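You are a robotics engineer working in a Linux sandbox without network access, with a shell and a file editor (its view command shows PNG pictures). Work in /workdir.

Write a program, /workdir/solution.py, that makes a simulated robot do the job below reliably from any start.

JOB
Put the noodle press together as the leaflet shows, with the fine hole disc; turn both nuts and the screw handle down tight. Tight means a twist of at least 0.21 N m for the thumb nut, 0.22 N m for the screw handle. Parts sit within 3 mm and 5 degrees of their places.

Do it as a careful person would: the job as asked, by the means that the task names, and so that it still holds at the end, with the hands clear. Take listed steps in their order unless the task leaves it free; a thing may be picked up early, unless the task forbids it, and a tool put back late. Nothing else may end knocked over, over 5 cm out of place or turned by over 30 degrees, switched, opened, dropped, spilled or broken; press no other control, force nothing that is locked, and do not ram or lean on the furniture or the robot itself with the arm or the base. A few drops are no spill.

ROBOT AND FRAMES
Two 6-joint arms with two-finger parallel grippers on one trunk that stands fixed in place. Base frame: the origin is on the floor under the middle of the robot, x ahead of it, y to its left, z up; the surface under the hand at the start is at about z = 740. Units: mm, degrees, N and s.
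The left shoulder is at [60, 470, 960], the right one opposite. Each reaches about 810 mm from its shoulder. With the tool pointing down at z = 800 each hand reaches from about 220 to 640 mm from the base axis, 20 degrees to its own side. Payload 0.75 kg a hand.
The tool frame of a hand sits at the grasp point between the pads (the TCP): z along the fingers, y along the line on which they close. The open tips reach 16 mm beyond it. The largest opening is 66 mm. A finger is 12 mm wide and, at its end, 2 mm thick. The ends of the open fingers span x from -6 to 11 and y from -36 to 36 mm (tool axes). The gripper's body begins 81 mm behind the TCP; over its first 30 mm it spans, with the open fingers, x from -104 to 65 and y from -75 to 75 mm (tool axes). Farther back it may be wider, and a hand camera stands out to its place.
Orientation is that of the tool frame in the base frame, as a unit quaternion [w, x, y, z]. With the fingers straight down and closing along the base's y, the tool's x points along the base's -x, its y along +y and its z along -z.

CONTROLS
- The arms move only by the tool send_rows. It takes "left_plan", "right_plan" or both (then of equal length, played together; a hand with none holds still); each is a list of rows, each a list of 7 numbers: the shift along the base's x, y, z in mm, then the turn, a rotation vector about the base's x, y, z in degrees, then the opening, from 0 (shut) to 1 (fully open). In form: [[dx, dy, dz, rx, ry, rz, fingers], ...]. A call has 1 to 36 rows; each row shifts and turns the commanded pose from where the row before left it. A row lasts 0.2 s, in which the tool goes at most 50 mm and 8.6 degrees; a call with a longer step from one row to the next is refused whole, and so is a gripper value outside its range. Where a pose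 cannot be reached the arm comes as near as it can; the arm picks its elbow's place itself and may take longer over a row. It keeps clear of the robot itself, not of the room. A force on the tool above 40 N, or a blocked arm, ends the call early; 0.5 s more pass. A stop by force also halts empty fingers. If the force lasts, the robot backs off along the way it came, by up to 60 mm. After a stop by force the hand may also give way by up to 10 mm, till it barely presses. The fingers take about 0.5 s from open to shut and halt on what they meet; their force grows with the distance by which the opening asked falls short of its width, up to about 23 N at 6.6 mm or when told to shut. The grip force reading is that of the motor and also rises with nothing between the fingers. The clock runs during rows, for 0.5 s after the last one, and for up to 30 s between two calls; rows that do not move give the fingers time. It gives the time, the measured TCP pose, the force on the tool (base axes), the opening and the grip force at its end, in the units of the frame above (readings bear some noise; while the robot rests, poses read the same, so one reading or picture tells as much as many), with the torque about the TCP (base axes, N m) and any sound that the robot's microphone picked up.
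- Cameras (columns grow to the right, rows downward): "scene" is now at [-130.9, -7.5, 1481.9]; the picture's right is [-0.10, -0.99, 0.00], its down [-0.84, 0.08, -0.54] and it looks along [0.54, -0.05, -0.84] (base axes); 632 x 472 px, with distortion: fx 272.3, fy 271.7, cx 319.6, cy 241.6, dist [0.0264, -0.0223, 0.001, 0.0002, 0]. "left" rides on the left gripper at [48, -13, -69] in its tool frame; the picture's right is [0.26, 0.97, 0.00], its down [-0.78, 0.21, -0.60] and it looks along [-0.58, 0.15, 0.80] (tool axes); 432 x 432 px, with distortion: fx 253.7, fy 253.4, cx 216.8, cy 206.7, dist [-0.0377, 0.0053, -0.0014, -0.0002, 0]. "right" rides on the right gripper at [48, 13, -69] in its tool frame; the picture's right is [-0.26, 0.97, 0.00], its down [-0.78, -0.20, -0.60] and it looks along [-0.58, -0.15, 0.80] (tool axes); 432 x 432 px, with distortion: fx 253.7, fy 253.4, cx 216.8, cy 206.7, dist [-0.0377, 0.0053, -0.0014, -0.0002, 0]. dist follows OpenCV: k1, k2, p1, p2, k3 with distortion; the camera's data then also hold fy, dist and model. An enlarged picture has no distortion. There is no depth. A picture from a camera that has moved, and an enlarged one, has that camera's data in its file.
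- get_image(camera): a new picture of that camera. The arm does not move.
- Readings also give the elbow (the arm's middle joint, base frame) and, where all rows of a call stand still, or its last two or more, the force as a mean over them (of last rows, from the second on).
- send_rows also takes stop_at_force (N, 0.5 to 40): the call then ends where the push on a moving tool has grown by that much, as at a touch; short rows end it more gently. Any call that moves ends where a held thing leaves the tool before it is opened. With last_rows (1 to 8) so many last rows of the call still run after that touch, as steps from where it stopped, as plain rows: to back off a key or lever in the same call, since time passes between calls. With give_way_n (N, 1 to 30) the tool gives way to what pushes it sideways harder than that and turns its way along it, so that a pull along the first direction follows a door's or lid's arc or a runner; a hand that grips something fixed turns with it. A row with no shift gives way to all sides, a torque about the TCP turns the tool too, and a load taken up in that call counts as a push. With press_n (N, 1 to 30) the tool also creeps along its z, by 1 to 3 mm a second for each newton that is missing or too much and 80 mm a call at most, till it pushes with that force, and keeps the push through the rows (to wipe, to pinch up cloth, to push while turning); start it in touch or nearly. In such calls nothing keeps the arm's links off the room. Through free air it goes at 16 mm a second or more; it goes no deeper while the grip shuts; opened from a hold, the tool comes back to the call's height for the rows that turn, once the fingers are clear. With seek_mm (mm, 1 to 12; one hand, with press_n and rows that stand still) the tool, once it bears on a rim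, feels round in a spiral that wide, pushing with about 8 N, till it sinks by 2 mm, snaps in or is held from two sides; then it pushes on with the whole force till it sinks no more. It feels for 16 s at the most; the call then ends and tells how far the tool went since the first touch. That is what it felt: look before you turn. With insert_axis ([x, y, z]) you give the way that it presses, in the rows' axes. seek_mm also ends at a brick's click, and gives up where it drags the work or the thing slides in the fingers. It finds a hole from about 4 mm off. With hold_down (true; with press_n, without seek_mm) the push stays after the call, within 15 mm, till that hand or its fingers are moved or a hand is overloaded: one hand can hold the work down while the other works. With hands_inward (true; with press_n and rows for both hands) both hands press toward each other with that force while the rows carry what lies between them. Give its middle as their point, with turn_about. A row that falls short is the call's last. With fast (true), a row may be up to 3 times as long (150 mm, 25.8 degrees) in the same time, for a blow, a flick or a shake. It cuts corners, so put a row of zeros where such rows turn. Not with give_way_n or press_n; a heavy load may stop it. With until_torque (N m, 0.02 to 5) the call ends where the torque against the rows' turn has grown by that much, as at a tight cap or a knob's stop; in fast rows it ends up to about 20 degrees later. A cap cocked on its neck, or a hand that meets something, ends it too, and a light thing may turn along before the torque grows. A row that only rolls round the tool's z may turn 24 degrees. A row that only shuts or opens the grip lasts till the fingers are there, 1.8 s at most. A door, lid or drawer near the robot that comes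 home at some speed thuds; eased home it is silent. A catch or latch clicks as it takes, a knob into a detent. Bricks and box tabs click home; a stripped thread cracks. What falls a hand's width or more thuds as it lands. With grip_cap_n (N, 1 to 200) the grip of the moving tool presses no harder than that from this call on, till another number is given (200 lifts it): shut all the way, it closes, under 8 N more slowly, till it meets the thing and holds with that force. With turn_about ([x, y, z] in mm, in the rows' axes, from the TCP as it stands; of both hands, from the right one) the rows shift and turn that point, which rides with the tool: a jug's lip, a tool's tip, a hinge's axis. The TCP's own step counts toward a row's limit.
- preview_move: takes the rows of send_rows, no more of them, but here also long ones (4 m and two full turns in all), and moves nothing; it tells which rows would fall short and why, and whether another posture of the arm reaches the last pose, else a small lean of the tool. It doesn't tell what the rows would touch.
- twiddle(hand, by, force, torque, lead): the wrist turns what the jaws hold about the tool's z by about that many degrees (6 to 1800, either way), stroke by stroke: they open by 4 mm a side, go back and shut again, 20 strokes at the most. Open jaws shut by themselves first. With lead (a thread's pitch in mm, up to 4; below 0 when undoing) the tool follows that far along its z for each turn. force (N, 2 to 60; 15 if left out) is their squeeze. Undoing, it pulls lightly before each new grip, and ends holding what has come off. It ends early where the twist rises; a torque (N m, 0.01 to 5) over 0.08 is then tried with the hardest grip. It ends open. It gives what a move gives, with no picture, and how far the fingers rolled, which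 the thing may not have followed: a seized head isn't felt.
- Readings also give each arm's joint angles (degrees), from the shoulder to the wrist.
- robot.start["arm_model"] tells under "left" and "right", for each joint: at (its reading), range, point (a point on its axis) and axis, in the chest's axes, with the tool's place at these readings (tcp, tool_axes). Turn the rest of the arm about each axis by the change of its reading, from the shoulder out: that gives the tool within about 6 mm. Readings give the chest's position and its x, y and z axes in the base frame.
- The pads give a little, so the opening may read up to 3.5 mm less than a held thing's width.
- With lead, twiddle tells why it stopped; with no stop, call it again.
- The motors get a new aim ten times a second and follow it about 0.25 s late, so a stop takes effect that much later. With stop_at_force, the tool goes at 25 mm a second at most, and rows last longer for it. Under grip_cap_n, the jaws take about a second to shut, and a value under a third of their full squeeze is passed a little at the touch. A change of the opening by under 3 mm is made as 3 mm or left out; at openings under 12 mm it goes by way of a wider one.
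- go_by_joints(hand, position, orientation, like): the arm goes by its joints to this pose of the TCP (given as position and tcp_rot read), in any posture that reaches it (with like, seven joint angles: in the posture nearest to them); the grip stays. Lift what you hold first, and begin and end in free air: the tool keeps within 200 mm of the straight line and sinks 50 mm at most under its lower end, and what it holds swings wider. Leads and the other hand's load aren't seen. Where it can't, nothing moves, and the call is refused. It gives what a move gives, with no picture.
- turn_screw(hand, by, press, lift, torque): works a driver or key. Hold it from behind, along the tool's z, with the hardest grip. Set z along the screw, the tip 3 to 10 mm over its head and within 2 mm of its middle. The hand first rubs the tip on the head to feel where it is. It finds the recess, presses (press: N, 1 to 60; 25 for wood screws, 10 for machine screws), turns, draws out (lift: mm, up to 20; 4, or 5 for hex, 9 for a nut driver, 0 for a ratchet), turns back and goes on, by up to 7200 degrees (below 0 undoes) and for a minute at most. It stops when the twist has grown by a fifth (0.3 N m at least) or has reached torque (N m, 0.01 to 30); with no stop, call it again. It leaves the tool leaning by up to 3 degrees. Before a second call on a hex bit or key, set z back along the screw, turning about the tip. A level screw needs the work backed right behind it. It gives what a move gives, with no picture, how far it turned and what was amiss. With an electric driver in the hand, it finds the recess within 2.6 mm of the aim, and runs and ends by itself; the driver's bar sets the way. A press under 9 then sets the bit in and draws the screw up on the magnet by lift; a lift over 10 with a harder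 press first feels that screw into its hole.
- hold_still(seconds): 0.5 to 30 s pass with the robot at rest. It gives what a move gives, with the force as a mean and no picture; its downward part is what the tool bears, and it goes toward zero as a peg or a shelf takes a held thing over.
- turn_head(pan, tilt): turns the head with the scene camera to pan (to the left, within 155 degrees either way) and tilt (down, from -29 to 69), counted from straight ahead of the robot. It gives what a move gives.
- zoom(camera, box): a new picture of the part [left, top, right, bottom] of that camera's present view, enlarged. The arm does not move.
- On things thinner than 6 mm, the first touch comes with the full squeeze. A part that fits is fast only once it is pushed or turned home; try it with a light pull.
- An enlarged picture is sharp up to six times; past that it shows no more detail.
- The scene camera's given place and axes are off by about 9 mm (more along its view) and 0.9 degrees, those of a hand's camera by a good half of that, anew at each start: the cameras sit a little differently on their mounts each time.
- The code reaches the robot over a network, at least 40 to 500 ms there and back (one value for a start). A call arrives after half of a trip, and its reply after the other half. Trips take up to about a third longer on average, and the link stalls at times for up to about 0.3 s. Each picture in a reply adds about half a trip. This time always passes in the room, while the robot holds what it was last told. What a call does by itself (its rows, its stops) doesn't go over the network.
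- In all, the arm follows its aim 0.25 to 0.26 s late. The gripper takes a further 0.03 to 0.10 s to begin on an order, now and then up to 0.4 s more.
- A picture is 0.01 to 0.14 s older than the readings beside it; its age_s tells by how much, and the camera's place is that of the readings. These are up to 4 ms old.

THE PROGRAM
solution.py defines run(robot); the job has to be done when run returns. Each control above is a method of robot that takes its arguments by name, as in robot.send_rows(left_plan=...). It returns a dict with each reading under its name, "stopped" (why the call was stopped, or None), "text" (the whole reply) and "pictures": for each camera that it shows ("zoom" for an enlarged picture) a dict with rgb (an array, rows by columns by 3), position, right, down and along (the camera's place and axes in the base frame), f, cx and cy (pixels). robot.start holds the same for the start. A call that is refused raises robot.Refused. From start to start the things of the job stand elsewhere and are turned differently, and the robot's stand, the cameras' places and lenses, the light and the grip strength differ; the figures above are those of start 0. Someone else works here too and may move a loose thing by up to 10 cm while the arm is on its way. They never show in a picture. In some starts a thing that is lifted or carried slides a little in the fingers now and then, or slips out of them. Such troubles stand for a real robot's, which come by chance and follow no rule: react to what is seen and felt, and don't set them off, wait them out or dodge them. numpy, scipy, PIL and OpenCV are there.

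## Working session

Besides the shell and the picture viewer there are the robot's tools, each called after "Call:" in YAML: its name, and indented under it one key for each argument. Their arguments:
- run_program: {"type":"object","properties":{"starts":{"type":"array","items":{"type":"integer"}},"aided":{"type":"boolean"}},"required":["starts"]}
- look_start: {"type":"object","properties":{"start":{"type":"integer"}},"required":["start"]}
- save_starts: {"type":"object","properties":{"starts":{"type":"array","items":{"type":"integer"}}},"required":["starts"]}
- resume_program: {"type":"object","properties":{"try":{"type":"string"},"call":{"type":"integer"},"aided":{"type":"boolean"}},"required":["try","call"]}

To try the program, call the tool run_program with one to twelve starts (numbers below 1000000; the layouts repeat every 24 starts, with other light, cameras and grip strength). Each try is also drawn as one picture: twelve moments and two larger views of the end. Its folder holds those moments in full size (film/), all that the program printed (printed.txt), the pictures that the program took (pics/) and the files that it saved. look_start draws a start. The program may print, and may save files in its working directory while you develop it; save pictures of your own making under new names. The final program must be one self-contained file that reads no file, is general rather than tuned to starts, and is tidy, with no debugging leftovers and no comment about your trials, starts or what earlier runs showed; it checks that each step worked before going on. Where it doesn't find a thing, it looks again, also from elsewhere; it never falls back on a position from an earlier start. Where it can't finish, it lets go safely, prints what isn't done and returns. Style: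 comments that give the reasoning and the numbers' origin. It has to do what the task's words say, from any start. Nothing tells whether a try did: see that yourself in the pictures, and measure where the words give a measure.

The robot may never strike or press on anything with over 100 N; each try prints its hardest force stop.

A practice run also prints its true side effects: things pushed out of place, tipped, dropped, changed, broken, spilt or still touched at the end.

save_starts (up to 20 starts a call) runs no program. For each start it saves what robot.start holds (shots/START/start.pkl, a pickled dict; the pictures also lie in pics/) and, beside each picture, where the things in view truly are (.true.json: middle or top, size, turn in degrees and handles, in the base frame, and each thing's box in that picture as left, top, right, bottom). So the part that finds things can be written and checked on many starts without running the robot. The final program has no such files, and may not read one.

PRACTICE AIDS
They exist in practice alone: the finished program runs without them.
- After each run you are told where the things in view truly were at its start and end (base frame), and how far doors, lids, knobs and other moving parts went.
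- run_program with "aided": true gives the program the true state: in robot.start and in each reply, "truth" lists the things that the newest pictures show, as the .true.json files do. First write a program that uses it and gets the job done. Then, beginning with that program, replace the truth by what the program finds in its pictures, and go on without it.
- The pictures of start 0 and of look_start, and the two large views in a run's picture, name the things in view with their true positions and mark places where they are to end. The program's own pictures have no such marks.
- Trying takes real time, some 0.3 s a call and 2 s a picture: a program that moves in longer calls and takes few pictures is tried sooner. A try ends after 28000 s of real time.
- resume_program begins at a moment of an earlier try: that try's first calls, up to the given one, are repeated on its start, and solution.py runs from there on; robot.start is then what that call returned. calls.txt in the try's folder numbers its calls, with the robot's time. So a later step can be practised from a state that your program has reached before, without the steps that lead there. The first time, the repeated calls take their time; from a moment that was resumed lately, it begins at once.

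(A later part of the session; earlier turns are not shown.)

```bash
cd /workdir; cat src/60_room.py src/70_arm.py src/75_find.py
```

```text
# ---------------------------------------------------------------- keeping clear

def moved_balls(place, balls):
    return np.c_[apply(place, balls[:, :3]), balls[:, 3]]


PLATFORM = slab((-300, -700, 780), (195, 700, 838))  # what the arms are bolted to


class Obstacles:
    """The table, the robot's platform, the bulk of some things, and some balls (the other arm)."""

    def __init__(self, things, balls=None):
        blocks = [(place @ pose(block[:3]), block[3:]) for kind, place in things for block in kind.bulk]
        blocks.append((pose(PLATFORM[:3]), PLATFORM[3:]))
        back = np.array([inv(place) for place, _ in blocks]).reshape(-1, 4, 4)
        self.turns, self.shifts = back[:, :3, :3], back[:, :3, 3]
        self.sizes = np.array([size for _, size in blocks]).reshape(-1, 5)
        self.centres = np.array([place[:3, 3] for place, _ in blocks]).reshape(-1, 3)
        self.radii = np.hypot(np.hypot(*self.sizes[:, :2].T) + self.sizes[:, 3], self.sizes[:, 2])
        self.balls = balls

    def room(self, balls, table=True, enough=40.0):
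        """The least gap between the balls and any obstacle, up to enough."""
        points, radius = balls[:, :3], balls[:, 3]
        least = min(enough, (points[:, 2] - radius).min() - TABLE) if table else enough
        low, high = (points - radius[:, None]).min(0), (points + radius[:, None]).max(0)
        near = np.linalg.norm(self.centres - self.centres.clip(low, high), axis=1) < self.radii + enough
        if near.any():
            hx, hy, hz, r, wall = self.sizes[near].T[:, :, None]
            x, y, z = np.abs(self.turns[near] @ points.T + self.shifts[near][:, :, None]).transpose(1, 0, 2)
            x, y, z = x - hx, y - hy, z - hz
            out = np.hypot(x.clip(0), y.clip(0)) + np.minimum(np.maximum(x, y), 0) - r
            out = np.maximum(out, -out - wall)
            distance = np.hypot(out.clip(0), z.clip(0)) + np.minimum(np.maximum(out, z), 0)
            least = min(least, (distance - radius).min())
        if self.balls is not None:
            other = self.balls[:, :3]
            other = self.balls[np.linalg.norm(other - other.clip(low, high), axis=1) < self.balls[:, 3] + enough]
            if len(other):
                least = min(least, (cdist(points, other[:, :3]) - radius[:, None] - other[:, 3]).min())
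        return float(least)


# ---------------------------------------------------------------- moving one arm

class Trouble(Exception):
    """A step did not work as it should."""


class WrongDisc(Trouble):
    """Seen from near, the disc is not the one with the fine holes."""


# Joint ranges, less a margin for the friction: a command out of reach would be cut short without notice.
LOW, HIGH = np.array([-120, -60, 28, -120, 8, -170.0]), np.array([120, 70, 165, 120, 122, 170.0])
PARK = np.array([0, -25, 105, 0, 100, 0.0])  # high at its own side, out of the scene camera's way
JOINT_ERROR = [1.0, 0.6, 0.8, 2.5, 1.7, 1.5]  # standard deviation of true angle less reading
STRAY = np.array([1.5, 1.5, 1.5, 0.3, 0.3, 0.3])  # the rest of the error, which changes over some 60 degrees of travel
RUN_UP = np.array([0.45, 0.68, 0.6, 0.68, 0.75, 1.2])  # the last stretch of a fine move: 3 to 5 mm for each joint
# The bar weighs 6 N, nearly the payload, and the barrel 2.5 N. With the middle of the hand some 25 mm farther
# from the shoulder than this, that joint no longer lifts them.
CARRY = {BAR: 550.0, BARREL: 625.0}


def spare(q):
    """How far the joints are from the ends of their ranges."""
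    return np.minimum(q - LOW, HIGH - q).min()


class Arm(Node):
    """Where the hand truly is, and how to get it somewhere in spite of the joints' friction.

    Friction acts like play: a joint moves only while its command is a whole band ahead of it. goal is where
    the joints are meant to be and pull is how far the command is ahead of that, in bands.
    """

    def __init__(self, rig, hand):
        self.rig, self.hand, self.link = rig, hand, Linkage(rig.last, hand)
        self.belief, self.parent, self.slots = rig.belief, None, rig.belief.add(self, 15)
        self.belief.spread[self.slots, self.slots] = np.diag(np.square([*JOINT_ERROR, 1.5, 1.5, 1.5, *STRAY]))
        self.errors = np.zeros(15)  # of six joints, of the shoulder's place, and the stray part
        self.q = self.joints
        self.update()
        self.goal, self.pull = self.q, np.zeros(6)
        self.order, self.load, self.held = WIDEST, None, None  # the opening asked for; what it carries, and by which grip
        self.shunned = np.zeros((0, 6))  # joint angles at which something went wrong
        self.camera = Camera(rig, hand, self, [3.5] * 3 + [0.35] * 3)

    # ---- where it is

    def reading(self, name):
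        return self.rig.last[f"{self.hand}_{name}"]

    @property
    def joints(self):
        return np.delete(self.reading("joint angles"), 2) * self.link.mirror

    @property
    def twist(self):
        """The torque against turning clockwise, with the wrist's own friction in it."""
        return -self.read[:3, 2] @ self.reading("torque")

    @property
    def opening(self):
        return round(max(self.reading("opening"), 0) * 2) / 2

    @property
    def hold(self):
        """Its grip, as the load was last seen to lie in it."""
        return self.held._replace(hold=inv(self.load.local))

    def update(self):
        self.called = pose(self.reading("position"), Rotation.from_quat(np.roll(self.reading("tcp_rot"), -1)).as_matrix())
        self.note(self.called)

    def note(self, read):
        # The pose is given more finely than the joint angles are.
        q = self.link.inverse(read, self.joints)
        q = self.joints if q is None else q
        keep = np.exp(-max(norm((q - self.q) * (1, 1, 1, 1, 1, 0.3)) - 0.15, 0) / 60)
        stray = slice(self.slots.stop - 6, self.slots.stop)
        self.belief.spread[stray] *= keep
        self.belief.spread[:, stray] *= keep
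        self.belief.spread[stray, stray] += np.diag(STRAY ** 2) * (1 - keep ** 2)
        self.errors[9:] *= keep
        self.read, self.q = read, q
        self.correct(0)

    def correct(self, by):
        self.errors += by
        self.local = self.at(self.q)

    def rates(self):
        joints = [gap(self.local, self.at(self.q + step)) * 100 for step in np.eye(6) / 100]
        return np.c_[np.transpose(joints), np.eye(6, 3), np.eye(6)]

    @property
    def _rest(self):
        return self.errors[9:] + np.r_[self.errors[6:9], 0, 0, 0]

    def at(self, q):
        """The true pose of the tool at these readings."""
        return nudged(self.link.forward(q + self.errors[:6]), self._rest)

    def solve(self, tool, near=None):
        """The readings at which the tool truly has this pose; None if they are out of range."""
        q = self.link.inverse(nudged(tool, -self._rest), near)
        return q - self.errors[:6] if q is not None and spare(q - self.errors[:6]) > 0 else None

    def reach(self, tool, near=None):
        q = self.solve(tool, near)
        if q is None:
            raise Trouble(f"the {self.hand} hand cannot reach that far")
        return q

    def balls(self, q=None, opening=None):
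        """Balls that fill the fingers, and those that fill the rest of the hand and the forearm."""
        elbow, wrist, tool = self.link.chain((self.q if q is None else q) + self.errors[:6])
        tool = nudged(tool, self._rest)
        fingers, body = hand_balls(self.hand, self.opening if opening is None else opening)
        forearm = np.c_[np.linspace(elbow, wrist, 7), np.full(7, 40)]
        return moved_balls(tool, fingers), np.r_[moved_balls(tool, body), forearm]

    def overreach(self, tool, load):
        """The level shift that brings the hand near enough to its shoulder to lift a load of that kind."""
        inward = (self.link.shoulder - apply(tool, (0, 0, -100))) * (1, 1, 0)
        return unit(inward) * max(norm(inward) - CARRY.get(load, np.inf), 0)

    def strain(self, tools, obstacles, opening=WIDEST, least=3.0, load=None):
        """How awkward it is for the hand to go through these poses, with a load of that kind; infinite if it cannot."""
        if load in CARRY and any(norm(self.overreach(tool, load)) > 1 for tool in tools):
            return np.inf
        joints = [self.solve(tool) for tool in tools]
        if any(q is None for q in joints) or np.ptp(joints, axis=0).max() > 60:
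            return np.inf
        # Under the bar the elbow stays more bent, or the load would read as a blow.
        play, room = spare(np.array(joints) - (0, 0, 18 * (load is BAR), 0, 0, 0)), np.inf
        for q in joints[::-1]:
            fingers, body = self.balls(q, opening)
            # The bulky part of the hand is known less well than the fingers, and swings wider.
            room = min(room, obstacles.room(fingers, table=False), obstacles.room(body) - 5)
            if room < least or play < 2.5:
                return np.inf
        mishaps = (cdist(self.shunned, joints, "chebyshev").min(1) < 12).sum()
        return 4 / (room + 1 - least) ** 0.7 + 6 / play + abs(joints[0][3]) / 80 + abs(joints[0][5]) / 500 + mishaps ** 2

    # ---- moving

    def _send(self, rows, **options):
        """Plays the rows; gives the reason for a stop, if there was one."""
        for first in range(0, len(rows), 36):
            plan = [[*map(float, row), self.order / WIDEST] for row in rows[first:first + 36]]
            stopped = self.rig.call("send_rows", **{self.hand + "_plan": plan}, **options)["stopped"]
            if stopped:
                self.forget_command()
                if "held thing left" in stopped:
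                    if self.load:
                        self.rig.forget(self.load)
                    raise Trouble("a thing slipped out of the fingers")
                return stopped
        return None

    def slack(self, q):
        """How far each joint sags, and half its play. At the shoulder both grow with the load, so with the reach."""
        _, wrist, tool = self.link.chain(q)
        load = norm((wrist + 90 * tool[:3, 2] - self.link.shoulder)[:2]) / 500
        return (np.array([0, 1.45 * load + 0.15, 0.25, 0, -0.08, 0]),
                np.array([0.14, 0.77 * load + 0.45, 0.43, 0.16, 0.18, 0.14]))

    def command(self, q):
        sag, band = self.slack(q)
        return self.link.forward(q - sag + self.pull * band)

    def forget_command(self):
        """For when the robot has set the command to the measured pose."""
        sag, band = self.slack(self.q)
        self.goal, self.pull = self.q, (sag / band).clip(-1, 1)

    def follow(self, path, learn=1.0, **options):
        """Takes the joints along the path, a row for each point. Of what they then still lack, the share learn
        is put down to the command, so that the next move makes up for it; in touch with something that is 0."""
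        aim, mark, rows = self.command(self.goal), self.goal, []
        for q in path:
            moves = abs(q - mark) > 0.06
            self.pull, mark = np.where(moves, np.sign(q - mark), self.pull), np.where(moves, q, mark)
            step, aim = gap(aim, self.command(q)), self.command(q)
            # The force is reckoned from the joints' torques. The straighter the arm, the more of it their drag
            # and a load make, till a brisk move is stopped as if it had met something.
            longest = np.interp(q[2] - 20 * bool(self.load), (30, 75), (8, 49))
            count = int(max(norm(step[:3]) / longest, norm(step[3:]) / (23.5 if options.get("fast") else 8.5))) + 1
            rows += [step / count] * count
        idle = abs(np.diff([self.goal, *path], axis=0)).sum(0) < 0.15
        self.goal = path[-1]
        stopped = self._send(rows + [np.zeros(6)], **options)
        if stopped and "torque grew" not in stopped:
            raise Trouble(f"the {self.hand} hand met something")
        if not stopped:
            lack = learn * (self.goal - self.q)
            self.goal, self.pull = self.goal - lack, (self.pull + idle * lack / self.slack(self.q)[1]).clip(-1, 1)
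        return stopped

    def eased(self, stops, pace=36.0):
        """A path through these joint angles that starts and ends gently, at most pace mm a row."""
        stops = np.array(stops)
        lengths = [max(norm(gap(self.at(a), self.at(b))[:3]) / pace, abs(b - a).max() / (pace / 5), 1e-6)
                   for a, b in zip(stops, stops[1:])]
        marks = np.r_[0, np.cumsum(lengths)]
        count = int(marks[-1]) + 3
        speed = np.minimum(np.minimum(np.arange(count), np.arange(count)[::-1]) + 0.7, 3)
        along = np.cumsum(speed) / speed.sum() * marks[-1]
        return np.transpose([np.interp(along, marks, column) for column in stops.T])

    def line(self, tool, pace):
        """The joint angles along the straight line from where the hand is meant to be to this pose."""
        start, path = self.at(self.goal), [self.goal]
        way = gap(start, tool)
        count = int(max(norm(way[:3]), 3 * norm(way[3:])) / pace) + 1
        for k in range(count):
            path.append(self.reach(nudged(start, way * (k + 1) / count), path[-1]))
        return path[1:]

    def glide(self, tool, pace=8.0, learn=1.0, **options):
        return self.follow(self.line(tool, pace), learn, **options)

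    def settle(self, tool, onward=-10 * UP, within=0.7):
        """Comes to rest at a pose nearby, each joint arriving the way that it has to go on: then the friction
        is the same each time, and the stroke onward runs straight."""
        q = self.reach(tool, self.goal)
        stroke = (self.reach(shifted(tool, onward), q) - q) / norm(onward)
        back = RUN_UP * np.where(abs(stroke) > 0.006, np.sign(stroke), (-1, 1, 1, 1, -1, -1)) + 3 * stroke
        # Slowing down keeps the joints from overshooting. The motors ignore a change of aim under some 0.4 mm or
        # degrees, so the wrist wiggles to make the last, short steps count.
        run_up = [q - share * back + (0, 0, 0, 0, 0, wiggle)
                  for share, wiggle in zip((1, 1, 0.8, 0.55, 0.33, 0.17, 0.06, 0), (1.3, 0) * 4)]
        # Each try lands about half a millimetre off by chance, so what is learnt is the mean over the tries.
        for tries in range(9):
            self.follow([*self.eased([self.goal, run_up[0]], 15)[1:], *run_up], max(1 / (tries + 1), 0.3))
            if norm(gap(self.place, tool) * (1, 1, 0.4, 0.7, 0.7, 0.4)) < within * (1 + tries / 8):
                break

    def push(self, tool, pace=3.0):
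        """Goes for a pose that may lie beyond a touch; gives the shift that the hand is then short of it."""
        self.glide(tool, pace, learn=0)
        return gap(self.place, tool)[:3]

    def relax(self):
        """Takes the command back to where the hand is, so that it presses on nothing."""
        step, self.goal = gap(self.command(self.goal), self.command(self.q)), self.q
        self._send([step / 4] * 4)

    def rest(self):
        """Takes the command to the middle of the joints' play, where they do not creep."""
        aim, self.pull = self.command(self.goal), np.zeros(6)
        self._send([gap(aim, self.command(self.goal)) / 2] * 2)

    def roll(self, to, fast=False, **options):
        """Turns the wrist alone, to that angle."""
        count = int(abs(to - self.goal[5]) / (23 if fast else 8.3)) + 1
        return self.follow(np.linspace(self.goal, [*self.goal[:5], to], count + 1)[1:], fast=fast, **options)

    def grip(self, opening):
        if opening != self.order:
            self.order = opening
            self._send([np.zeros(6)] * 2)
# ---------------------------------------------------------------- finding things anywhere on the table

ZONE = np.array([[220, -640], [760, 640]])  # the part of the table that the arms can work on


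def colours(view):
    """Masks for the parts' colours, judged against the table's white in the same picture."""
    smooth = cv2.blur(view.rgb, (3, 3))
    pixel = view.project(grid(np.arange(340, 620, 12), np.arange(-600, 600, 12), [TABLE]))
    pixel = pixel[view.inside(pixel)]
    table = view.sample(pixel, smooth) if len(pixel) > 50 else smooth[::9, ::9].reshape(-1, 3)
    white = table[table.sum(1) >= np.quantile(table.sum(1), 0.6)].mean(0).astype(np.float32) + 2
    red, green, blue = ((smooth[..., k] + np.float32(2)) / white[k] for k in range(3))
    # Red and blue over green are about 0.7 and 0.8 for the paint, 1.4 and 0.3 for brass and wood,
    # and 1.8 and 0.7 for the handle.
    masks = {"green": red < 0.88 * green, "brass": (blue < 0.58 * green) & (red > 1.05 * green),
             "red": (red > 1.4 * green) & (blue > 0.45 * green)}
    return {**masks, "grey": ~(masks["green"] | masks["brass"] | masks["red"])}


def near_edge(view):
    """The x at which the white top begins."""
    xs = np.arange(ZONE[0, 0], 450, 3.0)
    blue = view.sample(view.project(grid(xs, np.arange(-450, 451, 30), [TABLE])).reshape(len(xs), -1, 2))[..., 2]
    level = np.quantile(blue, 0.6, axis=1)
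    return xs[np.argmax(level > 0.85 * level.max())]


def colour_share(view, masks, kind, place, offsets=np.zeros((1, 3))):
    """The share of a kind's spots that show their colour (for its worst colour), at each shifted place."""
    shares = []
    for colour, spots in kind.underside if place[2, 2] < -0.5 else kind.spots:
        u, v = view.project(apply(place, spots) + offsets[:, None]).astype(int).transpose(2, 0, 1)
        inside = (u >= 0) & (u < view.width) & (v >= 0) & (v < view.height)
        shares.append((masks[colour][v * inside, u * inside] & inside).mean(1))
    return np.min(shares, 0)


def scan(view, masks, kind, lies, ground, blockers, zone):
    """Tries a kind at every place in the zone, in each of these lies; gives the likely poses, the best first.
    ground tells the height of what it would lie on."""
    cell = 0.2 * (view.eye[2] - TABLE) + 20
    found = []
    for x, y in itertools.product(*(np.arange(a + cell / 2, b + cell / 2, cell) for a, b in zone.T)):
        centre = np.array([x, y, TABLE])
        if view.local(centre)[2] < 60 or not view.inside(view.project(centre), -cell * view.scale(centre) / 2):
            continue
        # Coarse enough that the thing spans some 60 pixels; steps of two of those, or 6 degrees, still hit its edges.
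        shrink = int(np.clip(round(min(kind.shape.size, 260) * view.scale(centre) / 60), 1, 6))
        steps = np.arange(-cell / 2, cell / 2, 2 * shrink / view.scale(centre))
        offsets = grid(steps, steps, [0])
        offsets[:, 2] = ground(centre + offsets)
        for lie in lies:
            place = shifted(lie, centre)
            share = colour_share(view, masks, kind, place, offsets)
            some, share = offsets[share > 0.45], share[share > 0.45]
            if not len(some):
                continue
            place, some = shifted(place, some.mean(0)), some - some.mean(0)
            trace = Trace(view, kind.shape, place, spacing=2 * shrink, most=60, whole=True)
            maps = view.edge_maps(shrink)
            u, v = ((view.project(apply(place, trace.points) + some[:, None]) + 0.5) / shrink).astype(int).transpose(2, 0, 1)
            edges = maps[trace.directions(place), v.clip(0, maps.shape[1] - 1), u.clip(0, maps.shape[2] - 1)]
            score = edges @ trace.weight / trace.weight.sum() * (1 + share)
            for _ in range(2):
                best = score.argmax()
                found.append((score[best], shifted(place, some[best])))
                score[np.linalg.norm(some - some[best], axis=1) < 25] = 0
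    places = []
    for _, place in sorted(found, key=lambda item: -item[0]):
        if all(norm(gap(place, other) * (1, 1, 1, 0.2, 0.2, 0.2)) > 15 for other in places):
            spots = apply(place, np.vstack([spots for _, spots in kind.spots]))
            if hidden(spots, view.eye, blockers).mean() < 0.6:
                places.append(place)
                if len(places) == 8:
                    break
    return places


FEW_HOLES = 13  # the fine disc has 37, of which fingers and glare may hide half; the other has one star


def hole_count(view, disc):
    """How many dark holes a disc shows within its plain rim."""
    steps = np.arange(-24, 24, 0.25)
    face = view.sample(view.project(apply(disc.place, grid(steps, steps, [3]))).reshape(len(steps), -1, 2))
    face = face[..., 0] - face[..., 2]  # brass is far more red than blue; what shows through a hole is not
    # Holes of about 3 mm stand out as dips between blurs of 0.7 and 2 mm.
    dips = cv2.GaussianBlur(face, (0, 0), 8) - cv2.GaussianBlur(face, (0, 0), 3)
    radius = np.hypot(*np.meshgrid(steps, steps))
    deepest = (dips == cv2.dilate(dips, np.ones((13, 13)))) & (radius < 20)
    return int((dips[deepest] > 0.35 * dips[deepest].max()).sum())
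```

```bash
cd /workdir; cat src/85_plan.py
```

```text
# ---------------------------------------------------------------- where to take a thing, and how to get it to its place

# hold is the tool's pose in the thing's frame. A plumb grip is one by which the wrist can screw the thing home;
# a backward one is left along the fingers, as there is no room above it.
Grip = collections.namedtuple("Grip", "hold width opening cost plumb backward", defaults=[False])
Move = collections.namedtuple("Move", "cost thing arm grip seat")
HOVER = 6.0  # the height over a rim from which a thing is lowered


def aimed(point, depth, tilt=0.0, lean=0.0, x=2.0):
    """The tool pose that has a point so deep between the fingers, tilted about the line on which they close
    and leaning across it. The pads' middle is 2 mm to the tool's +x."""
    turn = rot((lean, 0, 0)) @ rot((0, 180 - tilt, 0))
    return pose(point - turn @ (x, 0, TIP - depth), turn)


def grips(point, depth, width, opening, most, lean=0.0, base=pose(), cost=0.0, plumb=False):
    """Grips at every tilt up to most. Tilting keeps the pads flat on upright walls, and adds to the reach."""
    return [Grip(base @ aimed(point, depth, tilt, lean), width, opening, cost + (tilt / 30) ** 2, plumb)
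            for tilt in (*range(-50, 41, 10), 45, 50, 55) if abs(tilt) <= most]


def on_screw(x, z, yaw):
    """Frames at a point of the lying screw, in which a grip comes down on either flat side of the handle."""
    return [pose((x, 0, z), (side, 0, 0)) @ spun(yaw + turn) for side in (90, -90) for turn in (0, 180)]


def on_boss(yaw, tilt):
    """A grip on the bar's boss, which is only 8 mm high: the tips' lowest corner is at its foot."""
    hold = spun(yaw) @ aimed((0, 0, 0), 2, tilt, x=3.2 + np.clip(tilt / 6, -3.3, 3.3))
    return Grip(shifted(hold, (14.7 - lowest_tip(hold, 28)) * UP), 28, 42, 6 + (tilt / 30) ** 2, False)


GRIPS = {
    # The dish is too wide, so it is pinched by its wall. It hangs level when the fingers lean out with the
    # wall's inner side, by 21 degrees.
    DISH: grips((0, 46, 11.5), 6.5, 3.5, 12, 50, -21) + grips((0, -46, 11.5), 6.5, 3.5, 12, 50, 21),
    DISC: grips((0, 0, 2), 4, 51, WIDEST, 50),
    BARREL: grips((0, 0, 44), 9, 50, WIDEST, 55),
    PISTON: grips((0, 0, 65), 9, 17.8, 40, 55),
    # The bar's weight swings it between the pads unless it is held near its middle. Far away, it can only be had
    # by its round boss, with the fingers pointing outward.
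    BAR: [grip for x in (0, -10, 10, -20, 20) for grip in grips((x, 0, 8.5), 4.5, 30, 44, 50, cost=(x / 10) ** 2)]
         + [on_boss(yaw, tilt) for yaw in range(30, 151, 20) for tilt in range(-50, 51, 10)],
    NUT: [Grip(aimed((0, 0, 10), 4.5, x=0), 29.7, 46, 0, True), *grips((0, 0, 10), 4.5, 29.7, 46, 55)],
    # The screw can swing between fingers that hold its handle by the ends. By its shank, or by one half of
    # the handle, it is only carried.
    SCREW: [grip for base in on_screw(0, 90, 90) for grip in grips((0, 0, 0), 6.5, 62, WIDEST, 30, base=base, plumb=True)]
           + [grip for base in on_screw(0, 44, 90) for grip in grips((0, 0, 0), 7, 12, 30, 55, base=base)]
           + [grip for base in on_screw(-21, 90, 0) + on_screw(21, 90, 0)
              for grip in grips((0, 0, 0), 5.5, 18, 34, 55, base=base, cost=3)],
}
# A nut or the bar may land upside down. One hand then takes it from below and passes it to the other.
# On the bar, the two pairs of fingers need 2 cm between them.
FROM_BELOW = {NUT: grips((0, 0, -10), 4.5, 29.7, 46, 55, base=pose(turn=(180, 0, 0))),
              BAR: [grip for x in (0, -11, 11, -21, 21)
                    for grip in grips((x, 0, -5.5), 4.5, 30, 44, 50, base=pose(turn=(180, 0, 0)), cost=abs(abs(x) - 11) / 3)]}
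FROM_ABOVE = {NUT: [GRIPS[NUT][0]._replace(hold=spun(spin) @ GRIPS[NUT][0].hold) for spin in range(0, 360, 30)],
              BAR: [grip for spin in (0, 180) for x in (0, -11, 11, -21, 21)
                    for grip in grips((x, 0, 8.5), 4.5, 30, 44, 0, base=spun(spin), cost=(x / 10) ** 2)]}


def spins(kind):
    """The turns about its own axis that leave a thing looking the same."""
    return range(0, 360, kind.period or 10)


def way_out(tool, backward=False):
    """The steepest direction in which the fingers leave a thing without brushing it, or else straight back."""
    return -tool[:3, 2] if backward else unit(UP - tool[:3, 1] * tool[2, 1])


def released(grip):
    """The opening that lets go."""
    return min(grip.width + 12, grip.opening)


class Seat(collections.namedtuple("Seat", "parent local gate lift drop sideways plumb", defaults=(0, 35, 0, 0, False))):
    """Where a thing is to go: a pose on a parent (None for the table). Over that, in mm: gate is the rim that
    it has to pass, lift the height over the rim from which the hand first looks, and drop where it is let go.
    sideways is how far it has to come in from the side."""

    @property
    def place(self):
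        return self.local if self.parent is None else self.parent.place @ self.local

    def turned(self, kind, angle):
        middle = apply(self.local, (0, 0, kind.shape.middle[2]))
        return self._replace(local=turned_about(self.local, middle, angle * UP))

    def way(self, hold):
        """The tool's poses on the way in; the last but one hovers over the rim."""
        place = self.place
        tool = place @ hold
        way = [shifted(tool, (self.gate + HOVER) * UP), shifted(tool, self.drop * UP)]
        if self.sideways:
            side = self.parent.place[:3, 1]
            side = self.sideways * side * np.sign(side @ (tool - place)[:3, 3]) + 6 * UP
            way = [shifted(way[0], side), shifted(way[0], side / 3)] + way
        return [shifted(way[0], self.lift * UP)] + way


def in_line(held):
    """Whether a screw with this pose in the tool's frame points along the fingers."""
    return norm(swing(-held[:3, 2], UP)) < 5


def folding(arm, frame, held, obstacles):
    """The strain and the tool's poses of swinging the screw upright between the fingers, which hold it by the ends
    of its handle. Its shank goes under the cross bar's edge, and the hand rises round that edge."""
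    def at(angle, clear=0.0, back=0.0):
        along = rot(angle * np.cross(UP, out)) @ UP
        across = np.cross(np.cross(UP, out), along)
        # The shank, of radius 6, bears on the edge 18 mm from its tip.
        return pose(edge + (72 + back) * along + (6 + clear) * across - turn @ apply(held, HANDLE), turn)

    shank, options = -held[:3, 2], []
    start = np.degrees(np.arctan2(abs(shank[0]), shank[2]))
    for side in (1, -1):
        out, edge = side * frame.place[:3, 1], apply(frame.place, (0, side * 15, BAR_SEAT))
        turn = rot((0, 0, bearing(out * np.sign(shank[0])))) @ rot((0, 180, 0))
        way = [at(start, 10, 40), at(start, 10), *map(at, np.linspace(start, 0, int(start / 6) + 2)), at(0, 10), at(0, 10, 60)]
        options.append((arm.strain([way[0], *way[1::3]], obstacles), way))
    return min(options, key=rating)


class Planner:
    """Chooses hand, grip and turn for taking one thing somewhere. others are the kinds and poses of the rest."""

    def __init__(self, rig, thing, others=None, choice=None):
        self.rig, self.thing, self.kind = rig, thing, thing.kind
        self.others = rig.layout(but=[thing]) if others is None else others
        self.obstacles = Obstacles(self.others)
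        self.grips = sorted(choice or GRIPS[self.kind], key=lambda grip: grip.cost)
        self._takes = {}

    def take(self, arm, grip, place):
        """The least strain with which this grip takes the thing from a place, and the grip so turned."""
        key = arm, id(grip), place.tobytes()
        if key not in self._takes:
            base = self.rig.ground(apply(place, [self.kind.shape.middle]))[0]
            # The tips stay off the ground, at the cost of a shallower grip. Only for a disc they go right down.
            floor, shallow = (TABLE + base, 8) if self.kind is DISC else (TABLE + base + 1.5, 3)
            options = [(np.inf, None)]
            for backward in (False, True):
                for spin in spins(self.kind):
                    tool = place @ spun(spin) @ grip.hold
                    sunk = max(0, floor - lowest_tip(tool, grip.opening))
                    if tool[2, 2] < -0.45 and sunk < shallow:
                        tool = shifted(tool, sunk * UP)
                        way = [shifted(tool, by * way_out(tool, backward)) for by in (60, 25, 4 if base else 0)]
                        cost = arm.strain(way, self.obstacles, grip.opening, 1 if base else 3)
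                        if self.kind in CARRY and np.isfinite(cost):
                            cost += self.heave(arm, grip, tool, place)
                        # Fingers that close on a slope roll a lying thing away.
                        options.append((cost + sunk / 2 + 5 * abs(tool[2, 1]),
                                        grip._replace(hold=inv(place) @ tool, backward=backward)))
                self._takes[key] = min(options, key=rating)
                if self._takes[key][1]:
                    break
        return self._takes[key]

    def heave(self, arm, grip, tool, place):
        """The strain of lifting a heavy thing. One that lies too far out is first slid nearer along the table."""
        slide = arm.overreach(tool, self.kind)
        lane = [moved_balls(shifted(place, share * slide), self.kind.balls) for share in np.linspace(0.2, 1, 5)]
        if norm(slide) and self.obstacles.room(np.vstack(lane), table=False) < min(norm(slide) / 3, 12):
            return np.inf
        way = [shifted(tool, slide + by * UP) for by in (25, 4)]
        return arm.strain(way, self.obstacles, grip.width, 1, self.kind) / 2 + norm(slide) / 20

    def options(self, arms, place=None):
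        """Cost, hand and grip for each way to take the thing: from a place, or as it is now."""
        holder = self.thing.parent
        if place is None and holder in self.rig.arms:
            return [(0.0, holder, holder.hold)] * (holder in arms)
        place = self.thing.place if place is None else place
        takes = ((arm, *self.take(arm, grip, place)) for grip in self.grips for arm in arms)
        return ((cost + grip.cost, arm, grip) for arm, cost, grip in takes if grip)

    def takers(self):
        return [arm for arm in self.rig.arms if any(self.options([arm]))]

    def strain(self, arm, grip, seat):
        """The strain of taking the thing, so held, down to the seat just as that is turned."""
        way = seat.way(grip.hold)
        way[-1] = shifted(way[-1], (3 if seat.parent else 7) * UP)  # at the very end the fingers may touch
        back = [shifted(way[-1], by * way_out(way[-1], True)) for by in (20, 45) if seat.sideways]
        # Beside the ring there is just room for the shut fingers; as they open, one may brush it.
        cost = arm.strain(way + back, self.obstacles, grip.width if seat.sideways else released(grip), 1, self.kind)
        if np.isfinite(cost):
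            # Up to the seat itself, the thing needs room of its own.
            load = [moved_balls(tool @ inv(grip.hold), self.kind.balls) for tool in way[:-2 if seat.parent else None]]
            if self.obstacles.room(np.vstack(load), table=False) > (4 if seat.parent else 18):
                # With the camera beyond the bar's end, the bar does not hide the post that a nut is to go on.
                return cost + bool(seat.parent) * max(0, -(seat.local @ grip.hold)[:2, 0] @ seat.local[:2, 3] / STUD)
        return np.inf

    def put(self, arm, grip, seat):
        """The least strain with which the thing, so held, goes to the seat, and the seat so turned."""
        if seat.plumb and not grip.plumb:
            return np.inf, None
        if seat.plumb and self.kind is SCREW and not in_line(inv(grip.hold)):
            cost = folding(arm, seat.parent, inv(grip.hold), self.obstacles)[0]
            return cost, seat if np.isfinite(cost) else None
        angles = spins(self.kind) if seat.parent and self.kind is not SCREW else range(0, 360, 20)
        seats = [seat.turned(self.kind, angle) for angle in angles]
        return min([(np.inf, None), *((self.strain(arm, grip, seat), seat) for seat in seats)], key=rating)

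    def putters(self, seat, arms):
        return [arm for arm in arms if any(self.put(arm, grip, seat)[1] for grip in self.grips)]

    def direct(self, seat, arms, place=None):
        """The best move straight to the seat; None if there is none."""
        best = None
        for cost, arm, grip in self.options(arms, place):
            if best and grip.cost > best.cost:
                break
            if not best or cost < best.cost:
                more, turned = self.put(arm, grip, seat)
                if turned and (not best or cost + more < best.cost):
                    best = Move(cost + more, self.thing, arm, grip, turned)
        return best

    def aside(self, toward, onward):
        """The best move to a free spot on the table, near one of these arms. onward tells what it would cost
        to go on from a pose there, or None if that pose will not do."""
        def beyond(point, arms):
            return min(max(norm((point - arm.link.shoulder)[:2]) - 470, 0) for arm in arms)

        def promise(spot):
            room = self.obstacles.room(np.array([[*spot, radius]]), table=False, enough=60)
            return np.inf if room < 15 else (1.5 * beyond(spot, toward) + beyond(spot, takers) - 2 * room
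                                             + 0.1 * norm(spot - self.thing.middle))

        takers = self.takers()
        if not takers:
            return None
        lying = self.kind.lying(0, 0)
        lying = shifted(lying, -apply(lying, self.kind.shape.middle) * (1, 1, 0))
        radius = np.ptp(apply(lying, self.kind.balls[:, :3])[:, :2], axis=0).min() / 2
        spots = grid(np.arange(self.rig.near + 30 + radius, 600, 35), np.arange(-560, 561, 35), [TABLE + 10])
        moves = []
        for spot in sorted(spots, key=promise)[:90]:
            seat = Seat(None, shifted(lying, spot * (1, 1, 0)))
            # A first guess at the turn spares most of the search for a move.
            move = any(onward(seat.turned(self.kind, angle).place) is not None
                       for angle in range(0, max(self.kind.period, 1), 60)) and self.direct(seat, takers)
            if move and apply(move.seat.place, self.kind.balls[:, :3])[:, 0].min() > self.rig.near + 20:
                more = onward(move.seat.place)
                moves += [] if more is None else [move._replace(cost=move.cost + more)]
            if len(moves) == 3:
                break
        return min(moves, key=lambda move: move.cost, default=None)

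    def route(self, seat, arms):
        """The move to the seat; or else one to a spot from which another hand or grip gets the thing there;
        or else one that at least brings it within reach of that other hand."""
        def onward(place):
            move = self.direct(seat, putters, place)
            return move and move.cost

        move = self.direct(seat, arms)
        putters = [] if move else self.putters(seat, arms)
        if putters:
            move = self.aside(putters, onward)
            if not move and not any(self.options(putters)):
                move = self.aside(putters, lambda place: min(map(rating, self.options(putters, place)), default=None))
        return move


def make_room(rig, thing, seat, arms, movable):
    """A move that takes away one of the movable parts, if that part keeps the thing from its seat."""
    def distance(other):
        return min(norm((other.middle - point)[:2]) for point in (thing.middle, seat.place[:3, 3]))

    for other in sorted((other for other in movable if distance(other) < 220), key=distance):
        rest = rig.layout(but=[thing, other])
        if Planner(rig, thing, rest).route(seat, arms):
            def onward(place):
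                middle = apply(place, other.shape.middle)
                return 0 if min(norm((middle - point)[:2]) for point in (thing.middle, seat.place[:3, 3])) > 220 else None

            move = Planner(rig, other).aside(rig.arms, onward)
            if move:
                return move
    return None


def meeting(rig, thing, arm, hold):
    """The strain, this arm's pose and the other's grip for passing on a thing that it holds from below."""
    other, best = rig.other(arm), (np.inf, None, None)
    room, side = Obstacles(rig.layout(but=[thing])), np.sign(arm.link.shoulder[1])
    for z, yaw, pitch, roll in itertools.product((900, 1000, 1100), (50, 70, 90), (0, 20, 40), range(0, 360, 30)):
        there = pose((400, 0, z), rot((0, 0, side * yaw)) @ rot((0, 90 + pitch, 0)) @ rot((0, 0, roll)))
        way = [shifted(there, -by * there[:3, 2]) for by in (60, 25, 0)]
        cost = z / 200 + other.strain(way, room, least=25, load=thing.kind)  # the lower, the shorter a fall
        for grip in FROM_ABOVE[thing.kind] if cost < best[0] else ():
            place = there @ inv(grip.hold)
            tool = place @ hold
            total = cost + grip.cost + arm.strain([tool, shifted(tool, -50 * tool[:3, 2])], room, least=25, load=thing.kind)
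            if total < best[0] and room.room(moved_balls(place, thing.kind.balls)) > 25:
                giver = Obstacles([], np.vstack(arm.balls(arm.solve(tool), grip.width)))
                total += max(other.strain(way, giver, opening, 2) for opening in (grip.opening, grip.width))
                best = min(best, (total, tool, grip._replace(backward=True)), key=rating)
    return best


# ---------------------------------------------------------------- bringing the frame within reach

# path holds the frame's poses; in_way the loose parts that lie on it.
Haul = collections.namedtuple("Haul", "cost arm post path in_way")
PINCH, BITE = 100.0, 17.0  # a post is pinched just over the bridge, lest the frame tip, and deep between the fingers


def workable(arm, frame, margin=0.0):
    """Whether this arm's wrist gets upright over both studs and over the screw, even margin mm farther out."""
    for point in ((0, 0, BOSS_TOP + 115), (-STUD, 0, STUD_TOP + 42), (STUD, 0, STUD_TOP + 42)):
        point = apply(frame, point)
        out = unit((point - arm.link.shoulder) * (1, 1, 0))
        q = arm.solve(pose(point + margin * out, rot((0, 0, bearing(out))) @ rot((0, 180, 0))))
        if q is None or spare(q) < 3:
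            return False
    return True


def towed(frame, post, step):
    """The frame's pose after one post is pulled by a small step. It trails like a cart, held back by the friction
    under its base, which on average acts 62 mm from the middle."""
    across = np.cross(UP, frame[:3, 0]) * post
    turn = np.degrees(across @ step / (62 ** 2 + post ** 2))
    return shifted(turned_about(frame, apply(frame, (post, 0, 0)), turn * UP), step)


def hauls(rig, arm, frame, movable):
    """All pulls on a post, straight or curved, that make the frame workable for this arm and keep it off what
    must stay; each as short as can be, and also drawn out by 4, 8 and 12 cm."""
    base = np.c_[grid(np.linspace(-85, 85, 9), np.linspace(-55, 55, 6), [8]), np.full(54, 10)]
    fixed = Obstacles(rig.layout(but=[thing for thing in rig.things if thing.root is frame or thing in movable]))
    loose = {thing: Obstacles([(thing.kind, thing.place)]) for thing in movable}
    at_start = fixed.room(moved_balls(frame.place, base), table=False)
    for post, aside, bend in itertools.product((-STUD, STUD), range(-80, 81, 10), (0, -2, 2, -4, 4)):
        way = bearing(arm.link.shoulder - apply(frame.place, (post, 0, 0))) + aside
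        # A frame that is pushed by its rear post would jack-knife.
        pushed = max(0, 0.3 - np.sign(post) * np.cos(np.radians(way - yaw_of(frame.place))))
        path, overhang, beyond = [frame.place], 0, 0
        while len(path) < 42 and beyond <= 12:
            path = path + [towed(path[-1], post, 10 * rot((0, 0, way + bend * len(path)))[:, 0])]
            balls = moved_balls(path[-1], base)
            # A corner may stand out over the table's edge; with its middle near that, the frame would tip.
            overhang = max(overhang, rig.near - balls[:, 0].min())
            if fixed.room(balls, table=False) < min(at_start - 1 + len(path), 14) or path[-1][0, 3] < rig.near + 40:
                break
            if workable(arm, path[-1], 12):
                if beyond % 4 == 0:
                    lane = np.vstack([moved_balls(place, base) for place in path[::-3]])
                    in_way = [thing for thing in movable if loose[thing].room(lane, table=False) < 15]
                    cost = len(path) / 8 + len(in_way) + 4 * pushed + overhang / 15 + abs(bend) / 6
                    yield Haul(cost, arm, post, path, in_way)
                beyond += 1


def layout_after(rig, frame, place, but=()):
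    """The kinds and poses of the things, with the frame and what it bears moved to a place."""
    move = place @ inv(frame.place)
    return [(thing.kind, move @ thing.place if thing.root is frame else thing.place)
            for thing in rig.things if thing not in but]


def stretches(path):
    """A haul's path in even parts of up to 11 cm. In a longer one the pull turns too far from the hold."""
    marks = np.linspace(0, len(path) - 1, (len(path) - 2) // 11 + 2).round().astype(int)
    return [path[first:last + 1] for first, last in zip(marks, marks[1:])]


def pinch(rig, haul, frame, stretch):
    """The strain and the tool's first pose for the best hold on the post over a stretch of the haul."""
    best, poses = (np.inf, None), [stretch[k] for k in (0, len(stretch) // 2, -1)]
    posts = [apply(place, (haul.post, 0, PINCH)) for place in poses]
    pull = unit(posts[-1] - posts[0])
    scenes = [Obstacles(layout_after(rig, frame, place, haul.in_way)) for place in poses]
    for yaw, tilt in itertools.product(range(0, 360, 15), (-55, -45, 35, 45, 55)):
        tool = upright(*posts[0], yaw) @ aimed((0, 0, 0), BITE, tilt)
        # The post creeps between the pads unless it is pulled along the line on which they close. The worst is a
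        # pull that draws it toward their tips.
        cost = 3 * (1 - (tool[:3, 1] @ pull) ** 2) + 6 * max(0, -tool[:3, 2] @ pull)
        for post, scene in zip(posts, scenes):
            if cost < best[0]:
                there = shifted(tool, post - posts[0])
                cost += haul.arm.strain([shifted(there, by * way_off(tool)) for by in (45, 22, 0)], scene, 36) / 3
        best = min(best, (cost, tool), key=rating)
    return best


def way_off(tool):
    """The direction in which tilted fingers leave an upright post."""
    return unit(unit(-tool[:3, 2] * (1, 1, 0)) + 0.4 * UP)


def choice_of_hauls(rig, arm, frame, movable):
    """The hauls that this arm can pinch, the easiest first, and of those that end alike only one."""
    ends = []
    for haul in sorted(hauls(rig, arm, frame, movable), key=rating)[:250]:
        if all(norm(gap(haul.path[-1], end) * (1, 1, 0, 0, 0, 2.5)) > 35 for end in ends):
            haul = haul._replace(cost=haul.cost + sum(pinch(rig, haul, frame, part)[0] for part in stretches(haul.path)))
            if np.isfinite(haul.cost):
                ends.append(haul.path[-1])
                # What the frame would shut in has to go first as well.
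                shut_in = [thing for thing in movable if thing not in haul.in_way and not Planner(
                    rig, thing, layout_after(rig, frame, haul.path[-1], [thing, *haul.in_way])).takers()]
                yield haul._replace(in_way=haul.in_way + shut_in)


def out_of_way(rig, frame, haul, thing):
    """A move that takes a part off the frame's path, to where the hauling arm gets at it afterwards."""
    def onward(place):
        if lane.room(moved_balls(place, thing.kind.balls), table=False) > 25:
            for grip in later.grips:
                cost = later.take(haul.arm, grip, place)[0] + grip.cost
                if np.isfinite(cost):
                    return cost
        return None

    lane = Obstacles([(FRAME, place) for place in haul.path[::-2]])
    later = Planner(rig, thing, layout_after(rig, frame, haul.path[-1], [thing]))
    return Planner(rig, thing).aside([haul.arm], onward)
```

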